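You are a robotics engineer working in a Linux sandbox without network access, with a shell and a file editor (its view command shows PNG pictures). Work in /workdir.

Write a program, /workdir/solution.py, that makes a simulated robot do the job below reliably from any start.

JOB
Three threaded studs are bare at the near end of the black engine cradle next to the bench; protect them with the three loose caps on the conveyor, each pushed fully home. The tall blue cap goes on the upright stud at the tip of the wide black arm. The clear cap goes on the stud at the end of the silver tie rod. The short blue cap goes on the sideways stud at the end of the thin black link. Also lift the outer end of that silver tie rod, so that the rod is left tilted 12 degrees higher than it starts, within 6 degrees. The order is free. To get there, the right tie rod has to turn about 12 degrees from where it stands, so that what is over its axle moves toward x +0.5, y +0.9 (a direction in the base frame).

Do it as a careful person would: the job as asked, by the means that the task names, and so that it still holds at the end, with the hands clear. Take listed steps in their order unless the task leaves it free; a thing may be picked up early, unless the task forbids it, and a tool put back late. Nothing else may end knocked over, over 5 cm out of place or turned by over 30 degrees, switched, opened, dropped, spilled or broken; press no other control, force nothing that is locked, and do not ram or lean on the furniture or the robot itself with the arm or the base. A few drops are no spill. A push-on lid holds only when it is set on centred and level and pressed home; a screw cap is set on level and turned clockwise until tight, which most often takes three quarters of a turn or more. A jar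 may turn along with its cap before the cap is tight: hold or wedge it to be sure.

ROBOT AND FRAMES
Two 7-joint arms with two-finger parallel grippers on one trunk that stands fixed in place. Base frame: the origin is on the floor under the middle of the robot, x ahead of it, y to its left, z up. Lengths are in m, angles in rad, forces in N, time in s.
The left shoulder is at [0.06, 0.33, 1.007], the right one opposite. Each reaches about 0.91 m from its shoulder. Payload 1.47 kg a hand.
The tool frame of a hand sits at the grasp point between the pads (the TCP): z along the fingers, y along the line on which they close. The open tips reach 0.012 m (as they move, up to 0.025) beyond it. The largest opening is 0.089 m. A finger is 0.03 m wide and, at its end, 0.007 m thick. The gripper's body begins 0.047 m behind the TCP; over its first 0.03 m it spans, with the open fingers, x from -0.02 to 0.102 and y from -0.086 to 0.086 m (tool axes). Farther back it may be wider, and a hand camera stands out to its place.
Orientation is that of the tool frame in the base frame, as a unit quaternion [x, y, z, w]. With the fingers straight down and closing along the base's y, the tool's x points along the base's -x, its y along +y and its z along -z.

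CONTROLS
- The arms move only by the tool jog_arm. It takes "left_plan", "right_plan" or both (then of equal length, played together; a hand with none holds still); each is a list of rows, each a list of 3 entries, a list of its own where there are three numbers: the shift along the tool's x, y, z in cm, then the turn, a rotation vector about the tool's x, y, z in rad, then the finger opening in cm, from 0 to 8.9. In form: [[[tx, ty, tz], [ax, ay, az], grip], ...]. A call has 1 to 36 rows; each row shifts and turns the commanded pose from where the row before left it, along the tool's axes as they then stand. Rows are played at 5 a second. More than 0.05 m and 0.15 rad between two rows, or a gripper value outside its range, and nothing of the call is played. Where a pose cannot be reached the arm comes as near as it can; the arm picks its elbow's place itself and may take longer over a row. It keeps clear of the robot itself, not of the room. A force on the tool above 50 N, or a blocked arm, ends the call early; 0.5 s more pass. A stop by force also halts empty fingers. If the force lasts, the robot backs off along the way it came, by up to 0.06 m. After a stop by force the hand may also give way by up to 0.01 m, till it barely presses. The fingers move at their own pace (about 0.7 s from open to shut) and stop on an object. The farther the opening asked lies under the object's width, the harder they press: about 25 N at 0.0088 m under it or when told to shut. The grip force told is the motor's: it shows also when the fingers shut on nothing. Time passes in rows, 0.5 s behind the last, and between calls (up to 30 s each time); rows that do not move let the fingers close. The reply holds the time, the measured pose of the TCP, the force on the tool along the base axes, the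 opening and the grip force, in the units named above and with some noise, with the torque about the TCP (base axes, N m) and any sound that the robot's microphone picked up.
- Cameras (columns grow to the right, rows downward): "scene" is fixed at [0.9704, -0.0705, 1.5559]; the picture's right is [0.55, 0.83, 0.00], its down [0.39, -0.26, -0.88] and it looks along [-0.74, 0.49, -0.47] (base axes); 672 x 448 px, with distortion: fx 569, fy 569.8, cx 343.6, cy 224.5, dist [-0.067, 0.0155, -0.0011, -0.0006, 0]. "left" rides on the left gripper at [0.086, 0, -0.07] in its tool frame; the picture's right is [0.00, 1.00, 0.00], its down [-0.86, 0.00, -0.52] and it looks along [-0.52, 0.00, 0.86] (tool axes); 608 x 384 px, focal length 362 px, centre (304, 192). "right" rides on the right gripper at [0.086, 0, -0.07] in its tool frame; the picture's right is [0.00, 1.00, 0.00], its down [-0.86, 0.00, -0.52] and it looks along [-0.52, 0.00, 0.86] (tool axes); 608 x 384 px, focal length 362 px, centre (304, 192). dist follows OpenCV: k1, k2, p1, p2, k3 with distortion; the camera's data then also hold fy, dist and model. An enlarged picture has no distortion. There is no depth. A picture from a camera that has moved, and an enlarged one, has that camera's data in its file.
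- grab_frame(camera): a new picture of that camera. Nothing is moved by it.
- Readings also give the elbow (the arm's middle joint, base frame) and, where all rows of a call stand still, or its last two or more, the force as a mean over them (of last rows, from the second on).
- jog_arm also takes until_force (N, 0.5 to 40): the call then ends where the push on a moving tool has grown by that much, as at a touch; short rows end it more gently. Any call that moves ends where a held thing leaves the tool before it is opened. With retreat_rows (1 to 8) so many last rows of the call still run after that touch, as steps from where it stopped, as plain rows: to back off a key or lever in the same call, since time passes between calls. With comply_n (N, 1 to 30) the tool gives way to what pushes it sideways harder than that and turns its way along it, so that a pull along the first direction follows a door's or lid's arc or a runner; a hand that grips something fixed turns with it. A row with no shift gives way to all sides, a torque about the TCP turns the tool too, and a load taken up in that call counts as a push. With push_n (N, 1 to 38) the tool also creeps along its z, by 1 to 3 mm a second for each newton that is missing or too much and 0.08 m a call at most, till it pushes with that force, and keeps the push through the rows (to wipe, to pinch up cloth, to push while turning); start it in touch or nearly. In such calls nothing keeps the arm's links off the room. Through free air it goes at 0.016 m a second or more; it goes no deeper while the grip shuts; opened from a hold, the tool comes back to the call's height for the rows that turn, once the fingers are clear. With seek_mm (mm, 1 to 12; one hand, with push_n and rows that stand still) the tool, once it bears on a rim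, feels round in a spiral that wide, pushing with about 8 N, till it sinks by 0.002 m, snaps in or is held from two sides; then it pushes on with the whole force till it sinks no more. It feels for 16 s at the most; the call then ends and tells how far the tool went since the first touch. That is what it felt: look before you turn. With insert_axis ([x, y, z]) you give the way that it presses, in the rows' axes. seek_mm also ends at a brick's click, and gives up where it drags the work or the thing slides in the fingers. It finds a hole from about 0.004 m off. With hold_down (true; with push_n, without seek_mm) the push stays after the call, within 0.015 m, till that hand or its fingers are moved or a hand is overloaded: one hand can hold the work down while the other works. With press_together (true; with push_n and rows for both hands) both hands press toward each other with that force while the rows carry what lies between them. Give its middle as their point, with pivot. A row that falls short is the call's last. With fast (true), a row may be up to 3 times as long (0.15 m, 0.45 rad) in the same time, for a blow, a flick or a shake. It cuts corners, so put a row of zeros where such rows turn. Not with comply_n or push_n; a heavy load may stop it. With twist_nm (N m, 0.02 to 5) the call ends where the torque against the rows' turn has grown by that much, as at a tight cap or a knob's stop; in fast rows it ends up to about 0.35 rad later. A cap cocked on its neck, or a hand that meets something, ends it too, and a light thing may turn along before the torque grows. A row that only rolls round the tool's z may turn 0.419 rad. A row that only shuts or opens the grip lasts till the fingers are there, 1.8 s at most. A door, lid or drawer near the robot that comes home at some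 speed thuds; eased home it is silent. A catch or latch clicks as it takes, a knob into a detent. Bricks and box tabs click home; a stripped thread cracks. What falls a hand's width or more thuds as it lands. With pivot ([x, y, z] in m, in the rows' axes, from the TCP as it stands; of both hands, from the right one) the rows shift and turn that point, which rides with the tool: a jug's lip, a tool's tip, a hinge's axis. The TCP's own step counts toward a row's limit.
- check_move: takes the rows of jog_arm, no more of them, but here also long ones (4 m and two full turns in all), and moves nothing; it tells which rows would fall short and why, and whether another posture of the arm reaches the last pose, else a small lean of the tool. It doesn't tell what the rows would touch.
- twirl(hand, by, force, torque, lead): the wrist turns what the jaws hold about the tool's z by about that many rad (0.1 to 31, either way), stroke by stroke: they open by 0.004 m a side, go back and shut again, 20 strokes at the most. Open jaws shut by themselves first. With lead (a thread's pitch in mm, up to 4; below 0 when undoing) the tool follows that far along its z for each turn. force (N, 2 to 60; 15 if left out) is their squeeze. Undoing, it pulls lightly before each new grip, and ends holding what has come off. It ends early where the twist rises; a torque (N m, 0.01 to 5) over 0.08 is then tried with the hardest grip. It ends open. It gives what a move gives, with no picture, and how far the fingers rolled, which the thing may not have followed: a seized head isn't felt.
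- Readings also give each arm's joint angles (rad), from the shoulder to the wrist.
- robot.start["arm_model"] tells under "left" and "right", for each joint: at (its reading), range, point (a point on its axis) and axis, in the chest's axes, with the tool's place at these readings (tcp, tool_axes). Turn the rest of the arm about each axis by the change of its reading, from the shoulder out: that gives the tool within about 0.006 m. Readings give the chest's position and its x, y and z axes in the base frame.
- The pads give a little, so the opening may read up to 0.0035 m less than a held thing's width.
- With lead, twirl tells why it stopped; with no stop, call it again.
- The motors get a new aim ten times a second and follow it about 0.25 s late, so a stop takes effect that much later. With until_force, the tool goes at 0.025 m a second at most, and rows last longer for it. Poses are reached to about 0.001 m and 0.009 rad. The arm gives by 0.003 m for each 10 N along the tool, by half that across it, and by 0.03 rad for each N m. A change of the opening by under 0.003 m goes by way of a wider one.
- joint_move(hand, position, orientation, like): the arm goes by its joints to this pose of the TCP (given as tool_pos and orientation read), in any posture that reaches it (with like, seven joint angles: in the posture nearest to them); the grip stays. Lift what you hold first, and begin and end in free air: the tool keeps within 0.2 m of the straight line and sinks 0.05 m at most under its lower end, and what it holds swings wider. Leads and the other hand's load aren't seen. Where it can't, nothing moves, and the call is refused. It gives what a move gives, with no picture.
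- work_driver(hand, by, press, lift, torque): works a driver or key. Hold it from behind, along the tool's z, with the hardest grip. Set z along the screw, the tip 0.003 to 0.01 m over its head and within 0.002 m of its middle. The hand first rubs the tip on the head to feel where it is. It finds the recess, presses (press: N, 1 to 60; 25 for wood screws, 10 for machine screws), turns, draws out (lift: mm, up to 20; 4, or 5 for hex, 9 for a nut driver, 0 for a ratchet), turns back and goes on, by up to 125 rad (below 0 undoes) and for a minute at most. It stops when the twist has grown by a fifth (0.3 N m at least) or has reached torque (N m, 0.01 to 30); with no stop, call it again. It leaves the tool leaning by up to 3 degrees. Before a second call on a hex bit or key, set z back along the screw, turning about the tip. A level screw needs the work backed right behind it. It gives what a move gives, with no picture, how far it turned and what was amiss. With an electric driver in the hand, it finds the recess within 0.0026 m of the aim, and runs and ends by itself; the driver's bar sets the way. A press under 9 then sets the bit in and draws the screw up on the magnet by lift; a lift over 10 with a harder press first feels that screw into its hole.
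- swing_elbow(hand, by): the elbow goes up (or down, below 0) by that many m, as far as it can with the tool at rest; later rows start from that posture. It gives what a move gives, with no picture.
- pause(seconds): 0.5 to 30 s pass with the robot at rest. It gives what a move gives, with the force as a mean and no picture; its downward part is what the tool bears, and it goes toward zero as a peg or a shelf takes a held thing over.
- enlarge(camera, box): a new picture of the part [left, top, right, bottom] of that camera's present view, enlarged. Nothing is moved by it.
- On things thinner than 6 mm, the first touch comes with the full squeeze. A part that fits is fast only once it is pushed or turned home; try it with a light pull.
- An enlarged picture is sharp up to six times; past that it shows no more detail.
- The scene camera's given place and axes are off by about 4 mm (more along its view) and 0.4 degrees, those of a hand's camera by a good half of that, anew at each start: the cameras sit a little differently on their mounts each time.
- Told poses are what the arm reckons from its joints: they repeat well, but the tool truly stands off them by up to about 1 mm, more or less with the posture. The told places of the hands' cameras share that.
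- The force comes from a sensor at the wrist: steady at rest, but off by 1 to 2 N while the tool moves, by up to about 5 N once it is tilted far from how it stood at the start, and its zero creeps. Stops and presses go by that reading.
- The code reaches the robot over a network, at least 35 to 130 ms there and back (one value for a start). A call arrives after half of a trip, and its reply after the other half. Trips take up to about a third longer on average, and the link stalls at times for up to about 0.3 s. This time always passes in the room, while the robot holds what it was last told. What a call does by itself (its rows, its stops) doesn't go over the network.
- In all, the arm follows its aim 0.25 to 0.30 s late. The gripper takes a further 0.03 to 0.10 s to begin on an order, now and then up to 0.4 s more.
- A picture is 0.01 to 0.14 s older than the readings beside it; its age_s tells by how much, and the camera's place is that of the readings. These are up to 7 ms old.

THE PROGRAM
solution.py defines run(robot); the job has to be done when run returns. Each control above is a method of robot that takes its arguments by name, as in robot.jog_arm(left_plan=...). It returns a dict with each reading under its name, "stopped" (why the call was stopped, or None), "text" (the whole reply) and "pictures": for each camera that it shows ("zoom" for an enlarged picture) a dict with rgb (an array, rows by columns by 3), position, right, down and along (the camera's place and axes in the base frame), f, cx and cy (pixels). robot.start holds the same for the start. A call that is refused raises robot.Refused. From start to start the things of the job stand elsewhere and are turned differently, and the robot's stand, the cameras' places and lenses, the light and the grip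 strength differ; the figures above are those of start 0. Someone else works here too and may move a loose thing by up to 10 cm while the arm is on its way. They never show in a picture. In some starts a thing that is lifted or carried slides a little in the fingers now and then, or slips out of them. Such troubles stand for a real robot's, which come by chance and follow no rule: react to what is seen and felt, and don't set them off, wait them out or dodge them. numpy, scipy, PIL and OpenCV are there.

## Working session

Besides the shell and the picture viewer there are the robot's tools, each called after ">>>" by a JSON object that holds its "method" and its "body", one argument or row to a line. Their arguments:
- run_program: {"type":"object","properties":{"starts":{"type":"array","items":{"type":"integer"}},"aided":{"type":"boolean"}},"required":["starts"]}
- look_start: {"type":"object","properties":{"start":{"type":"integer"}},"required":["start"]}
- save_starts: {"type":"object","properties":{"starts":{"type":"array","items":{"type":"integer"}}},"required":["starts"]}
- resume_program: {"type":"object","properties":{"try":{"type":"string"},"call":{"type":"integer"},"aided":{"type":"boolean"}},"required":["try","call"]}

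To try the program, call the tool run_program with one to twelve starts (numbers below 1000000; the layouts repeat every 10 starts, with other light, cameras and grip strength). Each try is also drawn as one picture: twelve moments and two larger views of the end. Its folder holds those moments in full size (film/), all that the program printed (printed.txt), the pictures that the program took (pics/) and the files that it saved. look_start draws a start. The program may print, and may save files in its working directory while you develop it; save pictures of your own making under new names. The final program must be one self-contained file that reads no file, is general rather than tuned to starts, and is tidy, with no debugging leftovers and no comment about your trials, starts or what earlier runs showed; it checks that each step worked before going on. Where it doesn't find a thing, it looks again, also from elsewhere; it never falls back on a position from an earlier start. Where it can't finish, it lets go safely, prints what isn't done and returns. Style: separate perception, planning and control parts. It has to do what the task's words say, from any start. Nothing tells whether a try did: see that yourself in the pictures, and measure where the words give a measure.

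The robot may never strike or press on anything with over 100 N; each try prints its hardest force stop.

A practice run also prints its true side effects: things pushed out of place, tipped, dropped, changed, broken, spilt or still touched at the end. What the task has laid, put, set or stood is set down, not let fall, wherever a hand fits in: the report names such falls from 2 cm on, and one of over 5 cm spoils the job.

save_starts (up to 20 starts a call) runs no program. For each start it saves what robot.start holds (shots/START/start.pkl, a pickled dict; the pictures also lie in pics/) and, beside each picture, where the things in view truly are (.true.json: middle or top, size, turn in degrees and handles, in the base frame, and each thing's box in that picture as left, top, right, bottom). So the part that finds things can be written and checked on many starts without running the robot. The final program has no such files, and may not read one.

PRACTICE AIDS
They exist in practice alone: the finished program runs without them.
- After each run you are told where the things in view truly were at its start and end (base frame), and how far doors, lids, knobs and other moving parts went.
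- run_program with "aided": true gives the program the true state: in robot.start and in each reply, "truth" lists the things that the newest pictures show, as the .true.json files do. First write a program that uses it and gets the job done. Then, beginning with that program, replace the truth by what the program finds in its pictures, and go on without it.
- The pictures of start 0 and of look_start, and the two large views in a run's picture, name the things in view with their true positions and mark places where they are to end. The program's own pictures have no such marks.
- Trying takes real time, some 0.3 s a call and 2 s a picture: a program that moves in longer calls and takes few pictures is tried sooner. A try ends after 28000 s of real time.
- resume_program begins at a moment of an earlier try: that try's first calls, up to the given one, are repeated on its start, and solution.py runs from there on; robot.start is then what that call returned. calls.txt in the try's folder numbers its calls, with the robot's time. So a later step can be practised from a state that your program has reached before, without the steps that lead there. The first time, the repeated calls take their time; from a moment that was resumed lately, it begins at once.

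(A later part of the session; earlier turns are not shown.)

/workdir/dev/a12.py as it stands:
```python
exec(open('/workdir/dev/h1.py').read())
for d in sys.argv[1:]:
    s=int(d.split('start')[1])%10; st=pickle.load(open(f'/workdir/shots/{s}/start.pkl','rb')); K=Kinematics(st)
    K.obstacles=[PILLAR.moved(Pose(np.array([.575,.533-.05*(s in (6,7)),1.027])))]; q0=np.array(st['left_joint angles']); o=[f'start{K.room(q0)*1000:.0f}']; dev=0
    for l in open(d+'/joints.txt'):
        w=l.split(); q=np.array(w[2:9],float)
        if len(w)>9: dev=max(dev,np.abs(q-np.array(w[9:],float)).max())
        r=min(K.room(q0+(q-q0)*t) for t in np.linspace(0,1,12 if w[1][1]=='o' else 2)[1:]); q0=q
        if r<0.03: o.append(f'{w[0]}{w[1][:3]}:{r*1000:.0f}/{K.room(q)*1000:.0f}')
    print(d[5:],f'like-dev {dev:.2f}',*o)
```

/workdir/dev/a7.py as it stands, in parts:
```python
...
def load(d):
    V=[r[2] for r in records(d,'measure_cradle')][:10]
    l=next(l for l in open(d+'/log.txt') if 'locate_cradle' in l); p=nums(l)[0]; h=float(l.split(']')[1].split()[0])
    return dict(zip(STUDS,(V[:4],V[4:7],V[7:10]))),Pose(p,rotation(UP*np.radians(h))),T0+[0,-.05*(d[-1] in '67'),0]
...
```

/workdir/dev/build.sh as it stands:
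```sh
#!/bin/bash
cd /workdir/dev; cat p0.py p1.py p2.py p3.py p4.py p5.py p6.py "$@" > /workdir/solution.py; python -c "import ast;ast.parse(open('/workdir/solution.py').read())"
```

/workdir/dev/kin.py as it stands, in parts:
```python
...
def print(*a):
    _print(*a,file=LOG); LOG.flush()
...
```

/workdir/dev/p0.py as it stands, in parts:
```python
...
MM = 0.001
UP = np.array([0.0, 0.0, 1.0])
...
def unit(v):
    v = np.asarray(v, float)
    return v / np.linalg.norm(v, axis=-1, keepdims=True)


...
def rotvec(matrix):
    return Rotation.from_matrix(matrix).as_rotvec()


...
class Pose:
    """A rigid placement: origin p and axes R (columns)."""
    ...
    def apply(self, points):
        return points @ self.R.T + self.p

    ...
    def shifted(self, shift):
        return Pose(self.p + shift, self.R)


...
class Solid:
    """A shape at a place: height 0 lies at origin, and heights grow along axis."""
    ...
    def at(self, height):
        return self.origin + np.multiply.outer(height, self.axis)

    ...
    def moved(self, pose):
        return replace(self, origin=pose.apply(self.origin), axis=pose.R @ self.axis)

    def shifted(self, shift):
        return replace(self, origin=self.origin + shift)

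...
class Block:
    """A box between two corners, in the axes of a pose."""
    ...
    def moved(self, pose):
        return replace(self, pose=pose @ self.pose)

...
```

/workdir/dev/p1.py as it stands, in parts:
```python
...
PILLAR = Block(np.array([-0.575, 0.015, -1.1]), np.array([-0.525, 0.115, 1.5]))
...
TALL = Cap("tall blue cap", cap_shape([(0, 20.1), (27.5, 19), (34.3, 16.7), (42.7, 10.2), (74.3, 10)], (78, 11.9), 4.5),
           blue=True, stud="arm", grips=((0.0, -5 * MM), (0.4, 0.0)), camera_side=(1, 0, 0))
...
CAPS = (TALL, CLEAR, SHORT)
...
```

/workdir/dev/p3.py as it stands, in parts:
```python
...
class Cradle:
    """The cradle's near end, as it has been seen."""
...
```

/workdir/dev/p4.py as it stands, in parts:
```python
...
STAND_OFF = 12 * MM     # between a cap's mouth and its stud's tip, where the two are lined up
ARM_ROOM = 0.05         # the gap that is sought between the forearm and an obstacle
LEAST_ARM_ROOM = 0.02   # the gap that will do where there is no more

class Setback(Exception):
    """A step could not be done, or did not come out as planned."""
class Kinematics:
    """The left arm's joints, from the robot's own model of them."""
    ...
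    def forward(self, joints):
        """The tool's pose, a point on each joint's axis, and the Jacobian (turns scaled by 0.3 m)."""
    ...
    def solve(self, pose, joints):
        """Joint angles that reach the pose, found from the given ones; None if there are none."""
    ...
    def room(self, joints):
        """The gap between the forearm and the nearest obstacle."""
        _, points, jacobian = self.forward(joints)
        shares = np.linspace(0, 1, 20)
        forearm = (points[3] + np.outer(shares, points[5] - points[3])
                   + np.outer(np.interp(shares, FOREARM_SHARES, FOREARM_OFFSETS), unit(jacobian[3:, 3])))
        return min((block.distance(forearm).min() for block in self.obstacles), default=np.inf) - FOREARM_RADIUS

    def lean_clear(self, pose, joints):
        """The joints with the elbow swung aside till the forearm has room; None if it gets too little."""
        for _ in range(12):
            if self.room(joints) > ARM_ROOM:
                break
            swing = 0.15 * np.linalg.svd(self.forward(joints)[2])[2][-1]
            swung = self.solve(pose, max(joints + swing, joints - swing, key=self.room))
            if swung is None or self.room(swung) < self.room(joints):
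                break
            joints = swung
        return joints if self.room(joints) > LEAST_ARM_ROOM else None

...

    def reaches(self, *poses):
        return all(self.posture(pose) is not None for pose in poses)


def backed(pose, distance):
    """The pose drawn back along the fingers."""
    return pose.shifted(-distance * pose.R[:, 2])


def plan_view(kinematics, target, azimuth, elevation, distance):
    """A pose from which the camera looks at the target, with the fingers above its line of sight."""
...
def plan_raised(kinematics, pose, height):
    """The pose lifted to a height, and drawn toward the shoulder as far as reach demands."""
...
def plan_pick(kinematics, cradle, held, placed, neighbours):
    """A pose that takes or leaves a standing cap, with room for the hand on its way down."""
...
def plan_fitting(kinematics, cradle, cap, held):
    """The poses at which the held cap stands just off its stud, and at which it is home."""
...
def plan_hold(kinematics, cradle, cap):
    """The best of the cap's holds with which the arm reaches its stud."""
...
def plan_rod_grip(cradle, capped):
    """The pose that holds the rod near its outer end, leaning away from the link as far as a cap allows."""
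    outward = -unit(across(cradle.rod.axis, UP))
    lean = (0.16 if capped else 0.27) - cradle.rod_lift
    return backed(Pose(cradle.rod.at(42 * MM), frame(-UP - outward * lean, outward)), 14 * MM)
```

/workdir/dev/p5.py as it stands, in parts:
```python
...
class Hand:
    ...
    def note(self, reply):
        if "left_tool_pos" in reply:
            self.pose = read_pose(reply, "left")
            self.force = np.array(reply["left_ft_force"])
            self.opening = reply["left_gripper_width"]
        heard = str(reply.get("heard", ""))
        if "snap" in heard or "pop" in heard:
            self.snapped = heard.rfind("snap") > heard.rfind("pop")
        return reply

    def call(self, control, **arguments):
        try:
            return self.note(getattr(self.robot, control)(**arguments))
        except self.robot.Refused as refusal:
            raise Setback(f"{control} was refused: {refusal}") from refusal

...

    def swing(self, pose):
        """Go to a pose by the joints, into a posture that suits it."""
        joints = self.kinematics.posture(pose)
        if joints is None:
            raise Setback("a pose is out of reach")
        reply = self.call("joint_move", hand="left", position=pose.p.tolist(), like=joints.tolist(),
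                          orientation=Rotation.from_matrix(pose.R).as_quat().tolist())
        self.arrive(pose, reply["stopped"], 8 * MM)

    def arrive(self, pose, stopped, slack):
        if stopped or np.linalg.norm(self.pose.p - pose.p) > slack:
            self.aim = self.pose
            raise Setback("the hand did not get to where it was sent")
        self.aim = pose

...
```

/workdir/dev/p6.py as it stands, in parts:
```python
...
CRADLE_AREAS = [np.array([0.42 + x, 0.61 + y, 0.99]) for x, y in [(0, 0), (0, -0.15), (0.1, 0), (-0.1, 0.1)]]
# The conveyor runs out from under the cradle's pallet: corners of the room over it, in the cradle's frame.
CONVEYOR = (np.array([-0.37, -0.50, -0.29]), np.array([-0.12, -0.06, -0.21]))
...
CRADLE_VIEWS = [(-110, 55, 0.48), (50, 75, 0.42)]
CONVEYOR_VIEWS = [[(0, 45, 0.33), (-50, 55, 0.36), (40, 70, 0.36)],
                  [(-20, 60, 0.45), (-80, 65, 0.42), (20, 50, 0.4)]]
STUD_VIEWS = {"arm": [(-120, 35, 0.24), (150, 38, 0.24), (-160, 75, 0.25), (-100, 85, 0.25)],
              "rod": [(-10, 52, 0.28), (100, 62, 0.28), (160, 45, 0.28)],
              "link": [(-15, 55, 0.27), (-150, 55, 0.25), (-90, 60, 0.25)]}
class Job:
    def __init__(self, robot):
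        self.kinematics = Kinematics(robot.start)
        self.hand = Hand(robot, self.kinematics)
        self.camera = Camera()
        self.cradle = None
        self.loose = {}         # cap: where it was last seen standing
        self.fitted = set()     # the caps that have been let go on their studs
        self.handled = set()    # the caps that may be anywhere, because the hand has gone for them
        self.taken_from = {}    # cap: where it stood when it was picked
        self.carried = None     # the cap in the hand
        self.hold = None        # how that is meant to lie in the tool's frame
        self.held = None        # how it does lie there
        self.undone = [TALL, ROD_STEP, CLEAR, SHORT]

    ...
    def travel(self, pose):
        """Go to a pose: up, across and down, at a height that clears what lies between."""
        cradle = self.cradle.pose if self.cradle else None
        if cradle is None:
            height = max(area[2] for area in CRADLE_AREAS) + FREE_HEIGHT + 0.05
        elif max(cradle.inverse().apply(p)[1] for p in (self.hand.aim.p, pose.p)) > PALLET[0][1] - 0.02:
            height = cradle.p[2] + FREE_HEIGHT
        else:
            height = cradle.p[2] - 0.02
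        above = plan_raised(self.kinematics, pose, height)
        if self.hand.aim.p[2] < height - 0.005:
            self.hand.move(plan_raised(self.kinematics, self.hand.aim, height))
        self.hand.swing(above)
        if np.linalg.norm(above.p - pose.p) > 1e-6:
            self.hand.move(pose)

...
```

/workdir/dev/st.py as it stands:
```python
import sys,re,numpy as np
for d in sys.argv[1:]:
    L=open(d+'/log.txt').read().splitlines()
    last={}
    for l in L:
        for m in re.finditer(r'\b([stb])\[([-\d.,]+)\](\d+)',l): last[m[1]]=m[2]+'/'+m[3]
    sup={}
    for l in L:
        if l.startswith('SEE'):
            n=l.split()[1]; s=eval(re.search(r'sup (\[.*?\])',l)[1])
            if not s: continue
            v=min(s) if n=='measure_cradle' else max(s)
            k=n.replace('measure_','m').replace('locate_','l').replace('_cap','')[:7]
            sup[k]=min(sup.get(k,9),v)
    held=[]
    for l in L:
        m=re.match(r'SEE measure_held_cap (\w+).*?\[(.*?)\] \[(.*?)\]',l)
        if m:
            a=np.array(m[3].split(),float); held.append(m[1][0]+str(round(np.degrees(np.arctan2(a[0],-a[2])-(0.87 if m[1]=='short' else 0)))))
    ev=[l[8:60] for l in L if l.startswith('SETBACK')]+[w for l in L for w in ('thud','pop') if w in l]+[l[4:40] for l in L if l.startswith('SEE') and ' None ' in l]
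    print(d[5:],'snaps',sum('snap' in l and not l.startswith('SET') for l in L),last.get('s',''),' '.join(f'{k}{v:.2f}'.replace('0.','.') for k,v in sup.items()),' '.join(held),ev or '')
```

>>> {"method": "run_program", "body": {
  "starts": [0,7,16],
  "aided": true
}}

```text
start 0: the program ran to its end; ended at 505 s after 311 calls; force stops 0; side effects: none; picture: runs/024_start0/film.png
truly, at the start (base frame, m): right ball joint stud middle [0.575, 0.533, 1.043], turned to -0.0 degrees (shut -180.0, open 180.0); right tie rod stud middle [0.411, 0.598, 0.954], turned to 0.0 degrees (shut -180.0, open 180.0); right link stud middle [0.278, 0.683, 0.989], turned to 0.0 degrees (shut -180.0, open 180.0); right tie rod middle [0.443, 0.674, 0.98], turned to -0.1 degrees (shut 0.0, open 20.0)
truly, at the end (base frame, m): right tie rod stud middle [0.402, 0.58, 1.001], turned to -0.0 degrees (shut -180.0, open 180.0); right link stud middle [0.278, 0.683, 0.989], turned to 0.0 degrees (shut -180.0, open 180.0); right tie rod middle [0.435, 0.659, 1.009], turned to 11.7 degrees (shut 0.0, open 20.0); tie rod cap middle [0.398, 0.567, 1.02], turned -23.0 degrees; ball joint cap middle [0.575, 0.533, 1.066], turned -113.0 degrees
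truly, parts that move: right ball joint stud turns from -180 (shut) to 180 (open) degrees: -0 at the start, -0 to -0 on the way, -0 at the end; right tie rod stud turns from -180 (shut) to 180 (open) degrees: 0 at the start, 0 to 0 on the way, -0 at the end; right link stud turns from -180 (shut) to 180 (open) degrees: 0 at the start, 0 to 0 on the way, 0 at the end; right tie rod turns from 0 (shut) to 20 (open) degrees: -0.1 at the start, -0.3 to 12.8 on the way, 11.7 at the end; right stabiliser link turns from 0 (shut) to 70 (open) degrees: -0 at the start, -0 to -0 on the way, 0 at the end; right control arm turns from 0 (shut) to 14 (open) degrees: -0.1 at the start, -0.1 to -0.1 on the way, -0.1 at the end
tall blue cap: it has slipped out of the fingers
clear cap: it has slipped out of the fingers
short blue cap: it has slipped out of the fingers
done: three caps are home, and the tie rod is 12.1 degrees higher

start 7: the program ran to its end; ended at 480 s after 304 calls; force stops 0; side effects: none; picture: runs/024_start7/film.png
truly, at the start (base frame, m): right ball joint stud middle [0.575, 0.483, 1.043], turned to -0.0 degrees (shut -180.0, open 180.0); right tie rod stud middle [0.411, 0.548, 0.954], turned to 0.0 degrees (shut -180.0, open 180.0); right link stud middle [0.278, 0.633, 0.989], turned to 0.0 degrees (shut -180.0, open 180.0); right tie rod middle [0.443, 0.624, 0.98], turned to -0.1 degrees (shut 0.0, open 20.0); right stabiliser link middle [0.398, 0.654, 1.046], turned to -0.0 degrees (shut 0.0, open 70.0)
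truly, at the end (base frame, m): right tie rod stud middle [0.402, 0.53, 1.001], turned to 0.0 degrees (shut -180.0, open 180.0); right link stud middle [0.278, 0.633, 0.989], turned to 0.0 degrees (shut -180.0, open 180.0); right tie rod middle [0.435, 0.608, 1.01], turned to 11.8 degrees (shut 0.0, open 20.0); tie rod cap middle [0.399, 0.517, 1.021], turned -15.0 degrees; ball joint cap middle [0.575, 0.483, 1.066], turned -91.0 degrees
truly, parts that move: right ball joint stud turns from -180 (shut) to 180 (open) degrees: -0 at the start, -0 to -0 on the way, 0 at the end; right tie rod stud turns from -180 (shut) to 180 (open) degrees: 0 at the start, 0 to 0 on the way, 0 at the end; right link stud turns from -180 (shut) to 180 (open) degrees: 0 at the start, 0 to 0 on the way, 0 at the end; right tie rod turns from 0 (shut) to 20 (open) degrees: -0.1 at the start, -0.3 to 12.6 on the way, 11.8 at the end; right stabiliser link turns from 0 (shut) to 70 (open) degrees: -0 at the start, -0 to -0 on the way, -0 at the end; right control arm turns from 0 (shut) to 14 (open) degrees: -0.1 at the start, -0.1 to -0.1 on the way, -0.1 at the end
tall blue cap: it has slipped out of the fingers
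clear cap: it has slipped out of the fingers
short blue cap: it has slipped out of the fingers
done: three caps are home, and the tie rod is 12.2 degrees higher

start 16: the program ran to its end; ended at 485 s after 302 calls; force stops 0; side effects: none; picture: runs/024_start16/film.png
truly, at the start (base frame, m): right ball joint stud middle [0.575, 0.483, 1.043], turned to -0.0 degrees (shut -180.0, open 180.0); right tie rod stud middle [0.411, 0.548, 0.954], turned to 0.0 degrees (shut -180.0, open 180.0); right link stud middle [0.278, 0.633, 0.989], turned to 0.0 degrees (shut -180.0, open 180.0); right tie rod middle [0.443, 0.624, 0.98], turned to -0.1 degrees (shut 0.0, open 20.0); right stabiliser link middle [0.398, 0.654, 1.046], turned to -0.0 degrees (shut 0.0, open 70.0); flange nut middle [0.433, 0.995, 1.14], turned -90.0 degrees
truly, at the end (base frame, m): right tie rod stud middle [0.401, 0.53, 1.002], turned to -0.0 degrees (shut -180.0, open 180.0); right link stud middle [0.278, 0.633, 0.989], turned to 0.0 degrees (shut -180.0, open 180.0); right tie rod middle [0.435, 0.608, 1.01], turned to 12.0 degrees (shut 0.0, open 20.0); tie rod cap middle [0.398, 0.517, 1.022], turned -12.0 degrees; ball joint cap middle [0.575, 0.483, 1.066], turned -80.0 degrees
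truly, parts that move: right ball joint stud turns from -180 (shut) to 180 (open) degrees: -0 at the start, -0 to -0 on the way, 0 at the end; right tie rod stud turns from -180 (shut) to 180 (open) degrees: 0 at the start, 0 to 0 on the way, -0 at the end; right link stud turns from -180 (shut) to 180 (open) degrees: 0 at the start, 0 to 0 on the way, 0 at the end; right tie rod turns from 0 (shut) to 20 (open) degrees: -0.1 at the start, -0.2 to 12.9 on the way, 12 at the end; right stabiliser link turns from 0 (shut) to 70 (open) degrees: -0 at the start, -0 to -0 on the way, -0 at the end; right control arm turns from 0 (shut) to 14 (open) degrees: -0.1 at the start, -0.1 to -0.1 on the way, -0.1 at the end
tall blue cap: it has slipped out of the fingers
clear cap: it has slipped out of the fingers
short blue cap: it has slipped out of the fingers
done: three caps are home, and the tie rod is 12.4 degrees higher
```

```bash
cd /workdir; python dev/a12.py runs/024_*; python dev/st.py runs/024_* | cut -c1-500
```

```text
024_start0 like-dev 0.49 start26 23jog:20/20 25jog:22/42 26joi:8/51 114jog:15/15 116jog:13/13 117jog:16/50
024_start16 like-dev 0.15 start88 4joi:13/13 6joi:16/54 14joi:15/159 22joi:11/54 42joi:26/96 109joi:26/54 113joi:12/55 126jog:30/30 127jog:30/30 129jog:20/20 130joi:18/51 134joi:16/49 183joi:22/53 187joi:16/49 286joi:18/52 290joi:16/49
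024_start7 like-dev 0.14 start140 4joi:10/10 6joi:14/51 14joi:14/152 22joi:12/50 42joi:25/95 109joi:26/50 113joi:14/47 124jog:27/27 125jog:25/25 126jog:25/25 127jog:25/25 128jog:25/25 129jog:18/18 130joi:18/48 134joi:17/49 181joi:26/49 185joi:18/52 288joi:18/49 292joi:17/49
024_start0 snaps 3 0.277,0.672,0.987/99 lcradle.65 mcradle.79 lstandi.66 confirm.18 mheld.68 lcap_on.72 mrod.54 t22 t22 t22 c1 c-1 c-1 c-9 c-9 s0 s1 s-9 s-9 ['cap_stud it has slipped out of the fingers', 'cap_stud it has slipped out of the fingers', 'cap_stud it has slipped out of the fingers', 'confirm_cap tall blue cap None sup [', 'confirm_cap clear cap None sup [0.37', 'confirm_cap short blue cap None sup ']
024_start16 snaps 3 0.277,0.622,0.987/99 lcradle.63 mcradle.75 lstandi.69 confirm.22 mheld.78 lcap_on.73 mrod.54 t22 t22 t22 c0 c0 c0 c-8 c-8 s0 s1 s-14 ['cap_stud it has slipped out of the fingers', 'cap_stud it has slipped out of the fingers', 'cap_stud it has slipped out of the fingers', 'confirm_cap tall blue cap None sup [', 'confirm_cap clear cap None sup [0.41', 'confirm_cap short blue cap None sup ']
024_start7 snaps 3 0.278,0.622,0.987/99 lcradle.55 mcradle.76 lstandi.68 confirm.24 mheld.81 lcap_on.69 mrod.52 t23 t22 t22 c0 c0 c-8 c-8 s0 s1 s-13 ['cap_stud it has slipped out of the fingers', 'cap_stud it has slipped out of the fingers', 'cap_stud it has slipped out of the fingers', 'confirm_cap tall blue cap None sup [', 'confirm_cap clear cap None sup [0.47', 'confirm_cap short blue cap None sup ']
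```

```bash
cd /workdir; cp solution.py dev/sol_024x.py; p(){ awk -v a=$2 -v b=$3 '$1>=a&&$1<=b{printf "%s %s",$1,substr($2,1,3); for(i=3;i<=NF;i++) printf (i==10?" | %.2f":" %.2f"),$i; print ""}' runs/$1/joints.txt; echo; }; p 024_start0 20 26; p 024_start0 112 119; p 024_start7 2 6; p 024_start7 12 14;  p 024_start7 120 134; grep -E "^  (2[0-6]|11[2-9]) " runs/024_start0/log.txt | cut -c1-60
```

```text
21 jog -0.52 0.28 0.04 1.00 -0.09 1.94 -0.67
22 joi 0.34 0.00 -1.05 1.40 -0.05 1.71 1.03 | 0.56 0.01 -1.28 1.39 -0.04 1.72 1.02
23 jog 0.36 -0.13 -0.98 1.66 -0.16 1.53 1.12
25 jog 0.32 0.00 -1.03 1.40 -0.05 1.71 1.03
26 joi -1.11 -0.28 0.09 1.71 0.26 1.66 1.80 | -1.14 -0.28 0.11 1.71 0.27 1.66 1.79

112 jog -0.52 0.30 0.06 0.96 -0.10 1.97 -0.67
113 joi 0.42 0.04 -1.16 1.36 -0.02 1.74 1.00 | 0.54 0.04 -1.29 1.36 -0.00 1.74 0.99
114 jog 0.54 -0.15 -1.14 1.62 -0.19 1.56 1.15
116 jog 0.54 -0.16 -1.13 1.63 -0.20 1.56 1.15
117 jog 0.49 0.04 -1.24 1.36 -0.01 1.74 0.99
118 joi -0.58 -0.18 -0.03 1.64 -0.14 1.45 -2.60 | -0.64 -0.18 0.03 1.64 -0.13 1.45 -2.61
119 jog -0.57 -0.24 -0.05 2.10 -0.17 1.06 -2.54

2 joi -0.27 -0.21 -0.02 1.18 -0.07 2.13 -2.25 | -0.36 -0.21 0.05 1.18 -0.05 2.13 -2.26
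4 joi -0.64 0.16 0.00 0.91 -0.07 1.80 0.21 | -0.68 0.15 0.04 0.92 -0.07 1.80 0.21
6 joi -0.29 -0.14 0.27 1.65 -0.32 1.42 -2.11 | -0.28 -0.14 0.26 1.65 -0.32 1.42 -2.10

13 jog -1.76 -0.15 1.07 1.53 0.47 1.55 1.94
14 joi -0.07 0.45 0.12 0.83 -0.53 2.03 2.35 | -0.09 0.46 0.16 0.81 -0.54 2.04 2.35

120 jog -0.91 -0.29 0.34 2.27 -0.06 0.93 -2.54
121 pau -0.91 -0.29 0.34 2.27 -0.06 0.93 -2.54
122 jog -0.91 -0.23 0.34 2.32 -0.09 0.81 -2.51
123 jog -0.91 -0.23 0.34 2.32 -0.10 0.81 -2.51
124 jog -0.89 -0.16 0.29 2.10 0.01 1.17 -2.61
125 jog -0.89 -0.14 0.29 2.06 0.02 1.23 -2.61
126 jog -0.89 -0.14 0.29 2.05 0.02 1.23 -2.61
127 jog -0.88 -0.15 0.27 1.90 0.02 1.40 -2.61
128 jog -0.88 -0.15 0.27 1.90 0.02 1.40 -2.61
129 jog -0.85 -0.05 0.25 1.43 -0.01 1.77 -2.59
130 joi 0.03 0.14 -0.45 1.20 -0.01 1.91 -0.60 | 0.05 0.14 -0.48 1.20 -0.00 1.92 -0.61
131 jog 0.04 0.10 -0.44 1.31 -0.02 1.84 -0.59
133 jog 0.03 0.14 -0.45 1.20 -0.01 1.91 -0.60
134 joi -1.45 -0.23 0.70 1.55 0.10 1.73 1.01 | -1.52 -0.24 0.75 1.56 0.12 1.73 0.99

  20 t37.6 enlarge 
  21 t38.8 jog_a2 [0.4878 0.5771 1.1914] F [-0.8  0.2 -0.4] 
  22 t41.6 joint0 [0.4009 0.6386 1.1911] F [-0.6  0.2  0.3] 
  23 t42.7 jog_a2 [0.4015 0.6383 1.1291] F [-0.2  0.   0.7] 
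  24 t42.7 enlarge 
  25 t43.9 jog_a2 [0.4018 0.6386 1.1918] F [ 0.2  0.1 -0.3] 
  26 t46.3 joint0 [0.318  0.624  1.1916] F [0.2 0.1 0.4] w 0
  112 t198.4 jog_a2 [0.4872 0.5773 1.1965] F [-0.2  0.4  0.1
  113 t201.3 joint0 [0.4011 0.6393 1.197 ] F [-0.4 -0.1  0.4
  114 t202.4 jog_a2 [0.4015 0.6391 1.1351] F [-0.7 -0.2  0.4
  115 t202.4 enlarge 
  116 t203.9 jog_a1 [0.401  0.6393 1.1347] F [-0.5  0.1 -0.2
  117 t205.0 jog_a2 [0.4014 0.6399 1.197 ] F [-0.6  0.6  0.2
  118 t210.0 joint0 [0.4193 0.6229 1.1973] F [-0.2 -0.6 -0.4
  119 t211.5 jog_a4 [0.4192 0.6218 1.0596] F [-0.4 -0.4  0. 
```

```bash
cd /workdir; python - <<'EOF'
def sub(f,a,b):
    s=open(f).read(); assert s.count(a)==1,(f,a,s.count(a)); open(f,'w').write(s.replace(a,b))
s=open('dev/p4.py').read()
a=s.index('    def lean_clear(self'); b=s.index('    def reaches(self')
s=s[:a]+'''    def room_ahead(self, joints, onward):
        """The least gap in a posture, and as the arm goes on from it through the onward poses."""
        gaps = [self.room(joints)]
        for pose in onward:
            joints = self.solve(pose, joints)
            if joints is None:
                return -np.inf
            gaps.append(self.room(joints))
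        return min(gaps)

    def lean_clear(self, joints, onward=()):
        """The joints with the elbow swung aside, as little as gives the forearm room; None if it gets too little."""
        pose, _, jacobian = self.forward(joints)
        best = (self.room_ahead(joints, onward), joints)
        slack = np.linalg.svd(jacobian)[2][-1]
        ways = [(joints, slack), (joints, -slack)]
        for _ in range(12):
            if best[0] > ARM_ROOM:
                break
            swung = [(self.solve(pose, before + 0.15 * unit(way)), before) for before, way in ways]
            ways = [(after, after - before) for after, before in swung if after is not None]
            best = max([best] + [(self.room_ahead(after, onward), after) for after, _ in ways], key=lambda p: p[0])
        return best[1] if best[0] > LEAST_ARM_ROOM else None

    def posture(self, pose, onward=()):
        """Joint angles that reach the pose with the elbow up and clear and the wrist untwisted, or None."""
        offset = pose.p - self.shoulder
        seed = np.array([-np.arctan2(offset[1], offset[0]), -0.3, 0.0, 1.8, 0.0, 1.7, 0.0])
        seeds = [seed + roll * np.eye(7)[6] for roll in (-2.4, -1.2, 0.0, 1.2, 2.4)]
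        seeds.sort(key=lambda s: np.linalg.norm(rotvec(pose.R @ self.forward(s)[0].R.T)))
        for seed in seeds[:2]:
            joints = self.solve(pose, seed)
            joints = None if joints is None else self.lean_clear(joints, onward)
            if joints is not None and abs(joints[6]) < 2.8 and abs(joints[4]) < 1.8 and joints[3] > 0.55:
                return joints
        return None

    def detour(self, start, goal):
        """A posture to pass on the way between two others, if the forearm needs one to keep its room."""
        tightest = min(np.linspace(start, goal, 9)[2:-2], key=self.room)
        if self.room(tightest) < min(self.room(start), self.room(goal), LEAST_ARM_ROOM + 5 * MM):
            return self.lean_clear(tightest)
        return None

'''+s[b:]
open('dev/p4.py','w').write(s)
sub('dev/p4.py','ARM_ROOM = 0.05 ','ARM_ROOM = 0.04 ')
EOF
cat > dev/a13.py <<'EOF'
exec(open('/workdir/dev/h1.py').read())
import time
st=pickle.load(open('/workdir/shots/7/start.pkl','rb')); K=Kinematics(st); KT=Kinematics(st)
for ARM_ROOM in map(float,sys.argv[1:]):
  for dx,dy in [(0,0),(0,-.05),(0,-.1)]:
    C=Cradle(Pose(np.array([.575+dx,.533+dy,1.027]))); KT.obstacles=[PILLAR.moved(C.pose)]; q=np.array(st['left_joint angles']); out=[]; t0=time.time()
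    def go(name,pose,h=1.197,more=()):
        global q
        if pose is None: out.append(name+':None'); return
        cur=K.forward(q)[0]; path=[q]
        if cur.p[2]<h: path.append(K.solve(plan_raised(K,cur,h),q))
        above=plan_raised(K,pose,h); j=K.posture(above,[pose,*more])
        if j is None: out.append(name+':none'); return
        via=K.detour(path[-1],j)
        if via is not None: path.append(via)
        path.append(j)
        for p in (pose,*more): path.append(K.solve(p,path[-1]))
        r=min(KT.room(x) for a,b in zip(path,path[1:]) for x in np.linspace(a,b,10)); q=path[-1]
        out.append(f"{name}:{r*1000:.0f}{'v' if via is not None else ''}"+(f'({j[2]:.1f})' if abs(j[2])>.6 else ''))
    def V(n,t,S):
        for a,e,r in S: go(n,plan_view(K,t,np.radians(a),np.radians(e),r),1.007 if n=='c' else 1.197)
    K.obstacles=[PILLAR.moved(Pose(np.array([.575,.483,1.027])))]; V('far',CRADLE_AREAS[0],CRADLE_VIEWS); K.obstacles=KT.obstacles
    for n in STUD_VIEWS: V(n[0],C.studs[n].at(.025),STUD_VIEWS[n])
    V('c',C.pose.apply(np.mean(CONVEYOR, 0) + [0.0, 0.05, 0.035]),CONVEYOR_VIEWS[0])
    for cap,y in zip(CAPS,(.22,.32,.42)):
        hold=plan_hold(K,C,cap); r,h=plan_fitting(K,C,cap,hold); p=plan_pick(K,C,hold,Solid(cap.shape,np.array([.327+dx,y+dy,.775]),UP),[])
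        go('P',p.shifted(UP*.06),1.007 if cap is TALL else 1.197); go('F',r)
        if cap is TALL:
            V('r',C.studs['rod'].at(.025),STUD_VIEWS['rod'][:2]); g=plan_rod_grip(C,False); go('G',backed(g,.09)); V('r',C.studs['rod'].at(.025),STUD_VIEWS['rod'][:2])
    print(ARM_ROOM,dy,*out,f'{time.time()-t0:.0f}s')
EOF
python dev/a13.py .03 .04 .05
```

```text
0.03 0 far:84 far:57(-0.8) a:68 a:48 a:48 a:70 r:64 r:41 r:28 l:30 l:30 l:43 c:48 c:71 c:65 P:59 F:61 r:64 r:41 G:41 r:55 r:41 P:41 F:86 P:134 F:154 1s
0.03 -0.05 far:36 far:16(-0.8) a:29 a:31(0.7) a:17v a:43 r:31 r:7v(0.7) r:32 l:35(0.7) l:36 l:37 c:28 c:32 c:25v P:32 F:35 r:31 r:7v(0.7) G:30 r:19v r:7v(0.7) P:33 F:41 P:85 F:89 2s
0.03 -0.1 far:-12 far:-26(-0.8) a:-14v(0.9) a:37(0.9) a:-12 a:33(-0.8) r:33 r:-32(0.8) r:33 l:33(0.7) l:33 l:33 c:13v c:27(0.7) c:30 P:35(0.6) F:13v r:37 r:-32(0.8) G:33 r:-22 r:-32(0.8) P:39 F:34 P:34 F:43 2s
0.04 0 far:88 far:49v(-1.0) a:70 a:48 a:48 a:70 r:64 r:41 r:29 l:41(1.1) l:45 l:43 c:48 c:71 c:65 P:59 F:61 r:64 r:41 G:41 r:55 r:41 P:41 F:86 P:134 F:154 1s
0.04 -0.05 far:41 far:8v(-1.0) a:30 a:42(0.9) a:16v a:43 r:40 r:10(0.9) r:43 l:43(0.8) l:42 l:42 c:32 c:44 c:31 P:42 F:47 r:40 r:10(0.9) G:43 r:11v r:10(0.9) P:41 F:41 P:85 F:89 2s
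0.04 -0.1 far:-7 far:-33v(-1.0) a:-21(0.9) a:48(0.9) a:-13v a:46(-1.0) r:40 r:-36(0.9) r:43 l:40(0.7) l:40 l:42 c:14v c:27(0.7) c:43 P:44(0.6) F:10v r:40 r:-36(0.9) G:43 r:-25 r:-36(0.9) P:45 F:46 P:52(0.6) F:57 2s
0.05 0 far:98 far:40v(-1.1) a:70 a:68(-1.5) a:68 a:70 r:64 r:41 r:30 l:51(1.2) l:53 l:53 c:57 c:71 c:65 P:59 F:61 r:64 r:41 G:41 r:55 r:41 P:41 F:86 P:134 F:154 1s
0.05 -0.05 far:51 far:2v(-1.1) a:29 a:49(1.0) a:16v a:52 r:51(-0.8) r:-9v(1.0) r:50 l:50(0.9) l:53 l:52 c:36 c:51 c:45 P:59 F:51 r:51(-0.8) r:-9v(1.0) G:50 r:3v(-0.8) r:-9v(1.0) P:52 F:58 P:85 F:89 2s
0.05 -0.1 far:4 far:-37v(-1.1) a:-25(1.0) a:49(0.9) a:-12v a:55(-1.2) r:53(-0.6) r:-44(0.9) r:50 l:53(0.8) l:51 l:51 c:-14v(-1.2) c:5v(0.8) c:52 P:53(0.7) F:8v r:53(-0.6) r:-44(0.9) G:51(0.6) r:-33(-0.6) r:-44(0.9) P:51 F:52 P:52(0.6) F:57 3s
```

```bash
cd /workdir; python - <<'EOF'
s=open('dev/p4.py').read()
a=s.index('    def detour(self'); b=s.index('    def reaches(self')
s=s[:a]+'''    def route(self, start, goal):
        """Postures that lead from start to goal. Where the forearm needs it, the arm turns aside on the way."""
        def room_along(route):
            return min(map(self.room, np.vstack([np.linspace(a, b, 9) for a, b in zip([start, *route], route)])))

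        tightest = min(np.linspace(start, goal, 9)[2:-2], key=self.room)
        routes = [[goal]] + [[tightest + turn * np.eye(7)[0], goal] for turn in (0.15, 0.3, 0.45)]
        enough = min(self.room(start), self.room(goal), ARM_ROOM) - 5 * MM
        return max(routes, key=lambda route: min(room_along(route), enough))

'''+s[b:]
open('dev/p4.py','w').write(s)
s=open('dev/a13.py').read()
s=s.replace('''        via=K.detour(path[-1],j)
        if via is not None: path.append(via)
        path.append(j)
''','''        rt=K.route(path[-1],j); via=rt[0] if len(rt)>1 else None; path+=rt
''').replace("{'v' if via is not None else ''}","{'v'+str(K.forward(via)[0].p.round(2)).replace('0.','.') if via is not None else ''}")
open('dev/a13.py','w').write(s)
EOF
python dev/a13.py .03 .035
```

```text
0.03 0 far:84 far:71v[.46 .43 1.31](-0.8) a:68 a:48 a:48 a:70 r:64 r:41 r:28 l:30 l:30 l:43 c:48 c:71 c:65 P:59 F:61 r:64 r:41 G:41 r:55 r:41 P:41 F:86 P:134 F:154 1s
0.03 -0.05 far:36 far:28v[.46 .43 1.31](-0.8) a:29 a:31(0.7) a:28v[.53 .44 1.2 ] a:43 r:31 r:31v[.49 .45 1.21](0.7) r:32 l:35(0.7) l:36 l:37 c:28 c:32 c:17 P:32 F:35 r:31 r:31v[.49 .45 1.21](0.7) G:30 r:30v[.48 .49 1.2 ] r:31v[.49 .45 1.21](0.7) P:33 F:41 P:85 F:89 1s
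0.03 -0.1 far:-12 far:-20v[.46 .43 1.31](-0.8) a:-2v[.54 .44 1.27](0.9) a:37(0.9) a:9v[.51 .25 1.23] a:33(-0.8) r:33 r:-7v[.48 .36 1.24](0.8) r:33 l:33(0.7) l:33 l:33 c:-5v[.41 .15 1.05] c:27(0.7) c:30 P:35(0.6) F:15v[.35 .06 1.23] r:37 r:-7v[.48 .36 1.24](0.8) G:33 r:-3v[.5  .33 1.23] r:-7v[.48 .36 1.24](0.8) P:39 F:34 P:34 F:43 2s
0.035 0 far:84 far:76v[.48 .38 1.3 ](-0.9) a:69 a:48 a:48 a:70 r:64 r:41 r:34v[.39 .59 1.2 ] l:36(0.9) l:37 l:43 c:48 c:71 c:65 P:59 F:61 r:64 r:41 G:41 r:55 r:41 P:41 F:86 P:134 F:154 2s
0.035 -0.05 far:36 far:30v[.48 .38 1.3 ](-0.9) a:37v[.52 .52 1.25] a:38(0.8) a:32v[.54 .37 1.21] a:43 r:36 r:31v[.49 .45 1.21](0.8) r:35 l:35(0.7) l:36 l:37 c:34v[.38 .49 1.11] c:38 c:25 P:42 F:47 r:36 r:31v[.49 .45 1.21](0.8) G:36 r:34v[.5  .44 1.2 ] r:31v[.49 .45 1.21](0.8) P:38 F:41 P:85 F:89 3s
0.035 -0.1 far:-12 far:-19v[.48 .38 1.3 ](-0.9) a:-0v[.54 .44 1.26](0.9) a:37(0.9) a:9v[.51 .25 1.23] a:38(-0.9) r:37 r:-7v[.48 .36 1.24](0.8) r:39 l:40(0.7) l:40 l:42 c:-3v[.41 .15 1.05] c:31v[.4  .09 1.04](0.7) c:34 P:44(0.6) F:15v[.35 .06 1.23] r:37 r:-7v[.48 .36 1.24](0.8) G:39 r:-2v[.5  .33 1.23] r:-7v[.48 .36 1.24](0.8) P:39 F:46 P:37 F:43 3s
```

```bash
cd /workdir; python - <<'EOF'
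def sub(f,a,b):
    s=open(f).read(); assert s.count(a)==1,(f,a,s.count(a)); open(f,'w').write(s.replace(a,b))
sub('dev/p4.py','ARM_ROOM = 0.04 ','ARM_ROOM = 0.03 ')
sub('dev/p4.py','LEAST_ARM_ROOM = 0.02 ','LEAST_ARM_ROOM = 0.01 ')
sub('dev/p5.py','''            self.opening = reply["left_gripper_width"]
''','''            self.opening = reply["left_gripper_width"]
            self.joints = np.array(reply["left_joint angles"])
''')
s=open('dev/p5.py').read()
a=s.index('    def swing(self'); b=s.index('    def arrive(self')
s=s[:a]+'''    def swing(self, pose, onward=()):
        """Go to a pose by the joints, into a posture that suits it and the poses that follow."""
        goal = self.kinematics.posture(pose, onward)
        if goal is None:
            raise Setback("a pose is out of reach")
        for joints in self.kinematics.route(self.joints, goal):
            stop = pose if joints is goal else self.kinematics.forward(joints)[0]
            reply = self.call("joint_move", hand="left", position=stop.p.tolist(), like=joints.tolist(),
                              orientation=Rotation.from_matrix(stop.R).as_quat().tolist())
            self.arrive(stop, reply["stopped"], 8 * MM)

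'''+s[b:]
open('dev/p5.py','w').write(s)
sub('dev/p6.py','        self.hand.swing(above)\n','        self.hand.swing(above, [pose])\n')
sub('dev/p6.py','''            self.cradle = None
            views''','''            self.cradle, self.kinematics.obstacles = None, [BESIDE_BASE]
            views''')
sub('dev/p6.py','''# The conveyor runs out''','''# Till the cradle is found, the forearm keeps out of the room beside the base, where its pillar can stand.
BESIDE_BASE = Block(np.array([0.0, 0.5, 0.0]), np.array([0.05, 0.7, 2.5]))
# The conveyor runs out''')
EOF
dev/build.sh dbg.py
```

```text
(no output)
```

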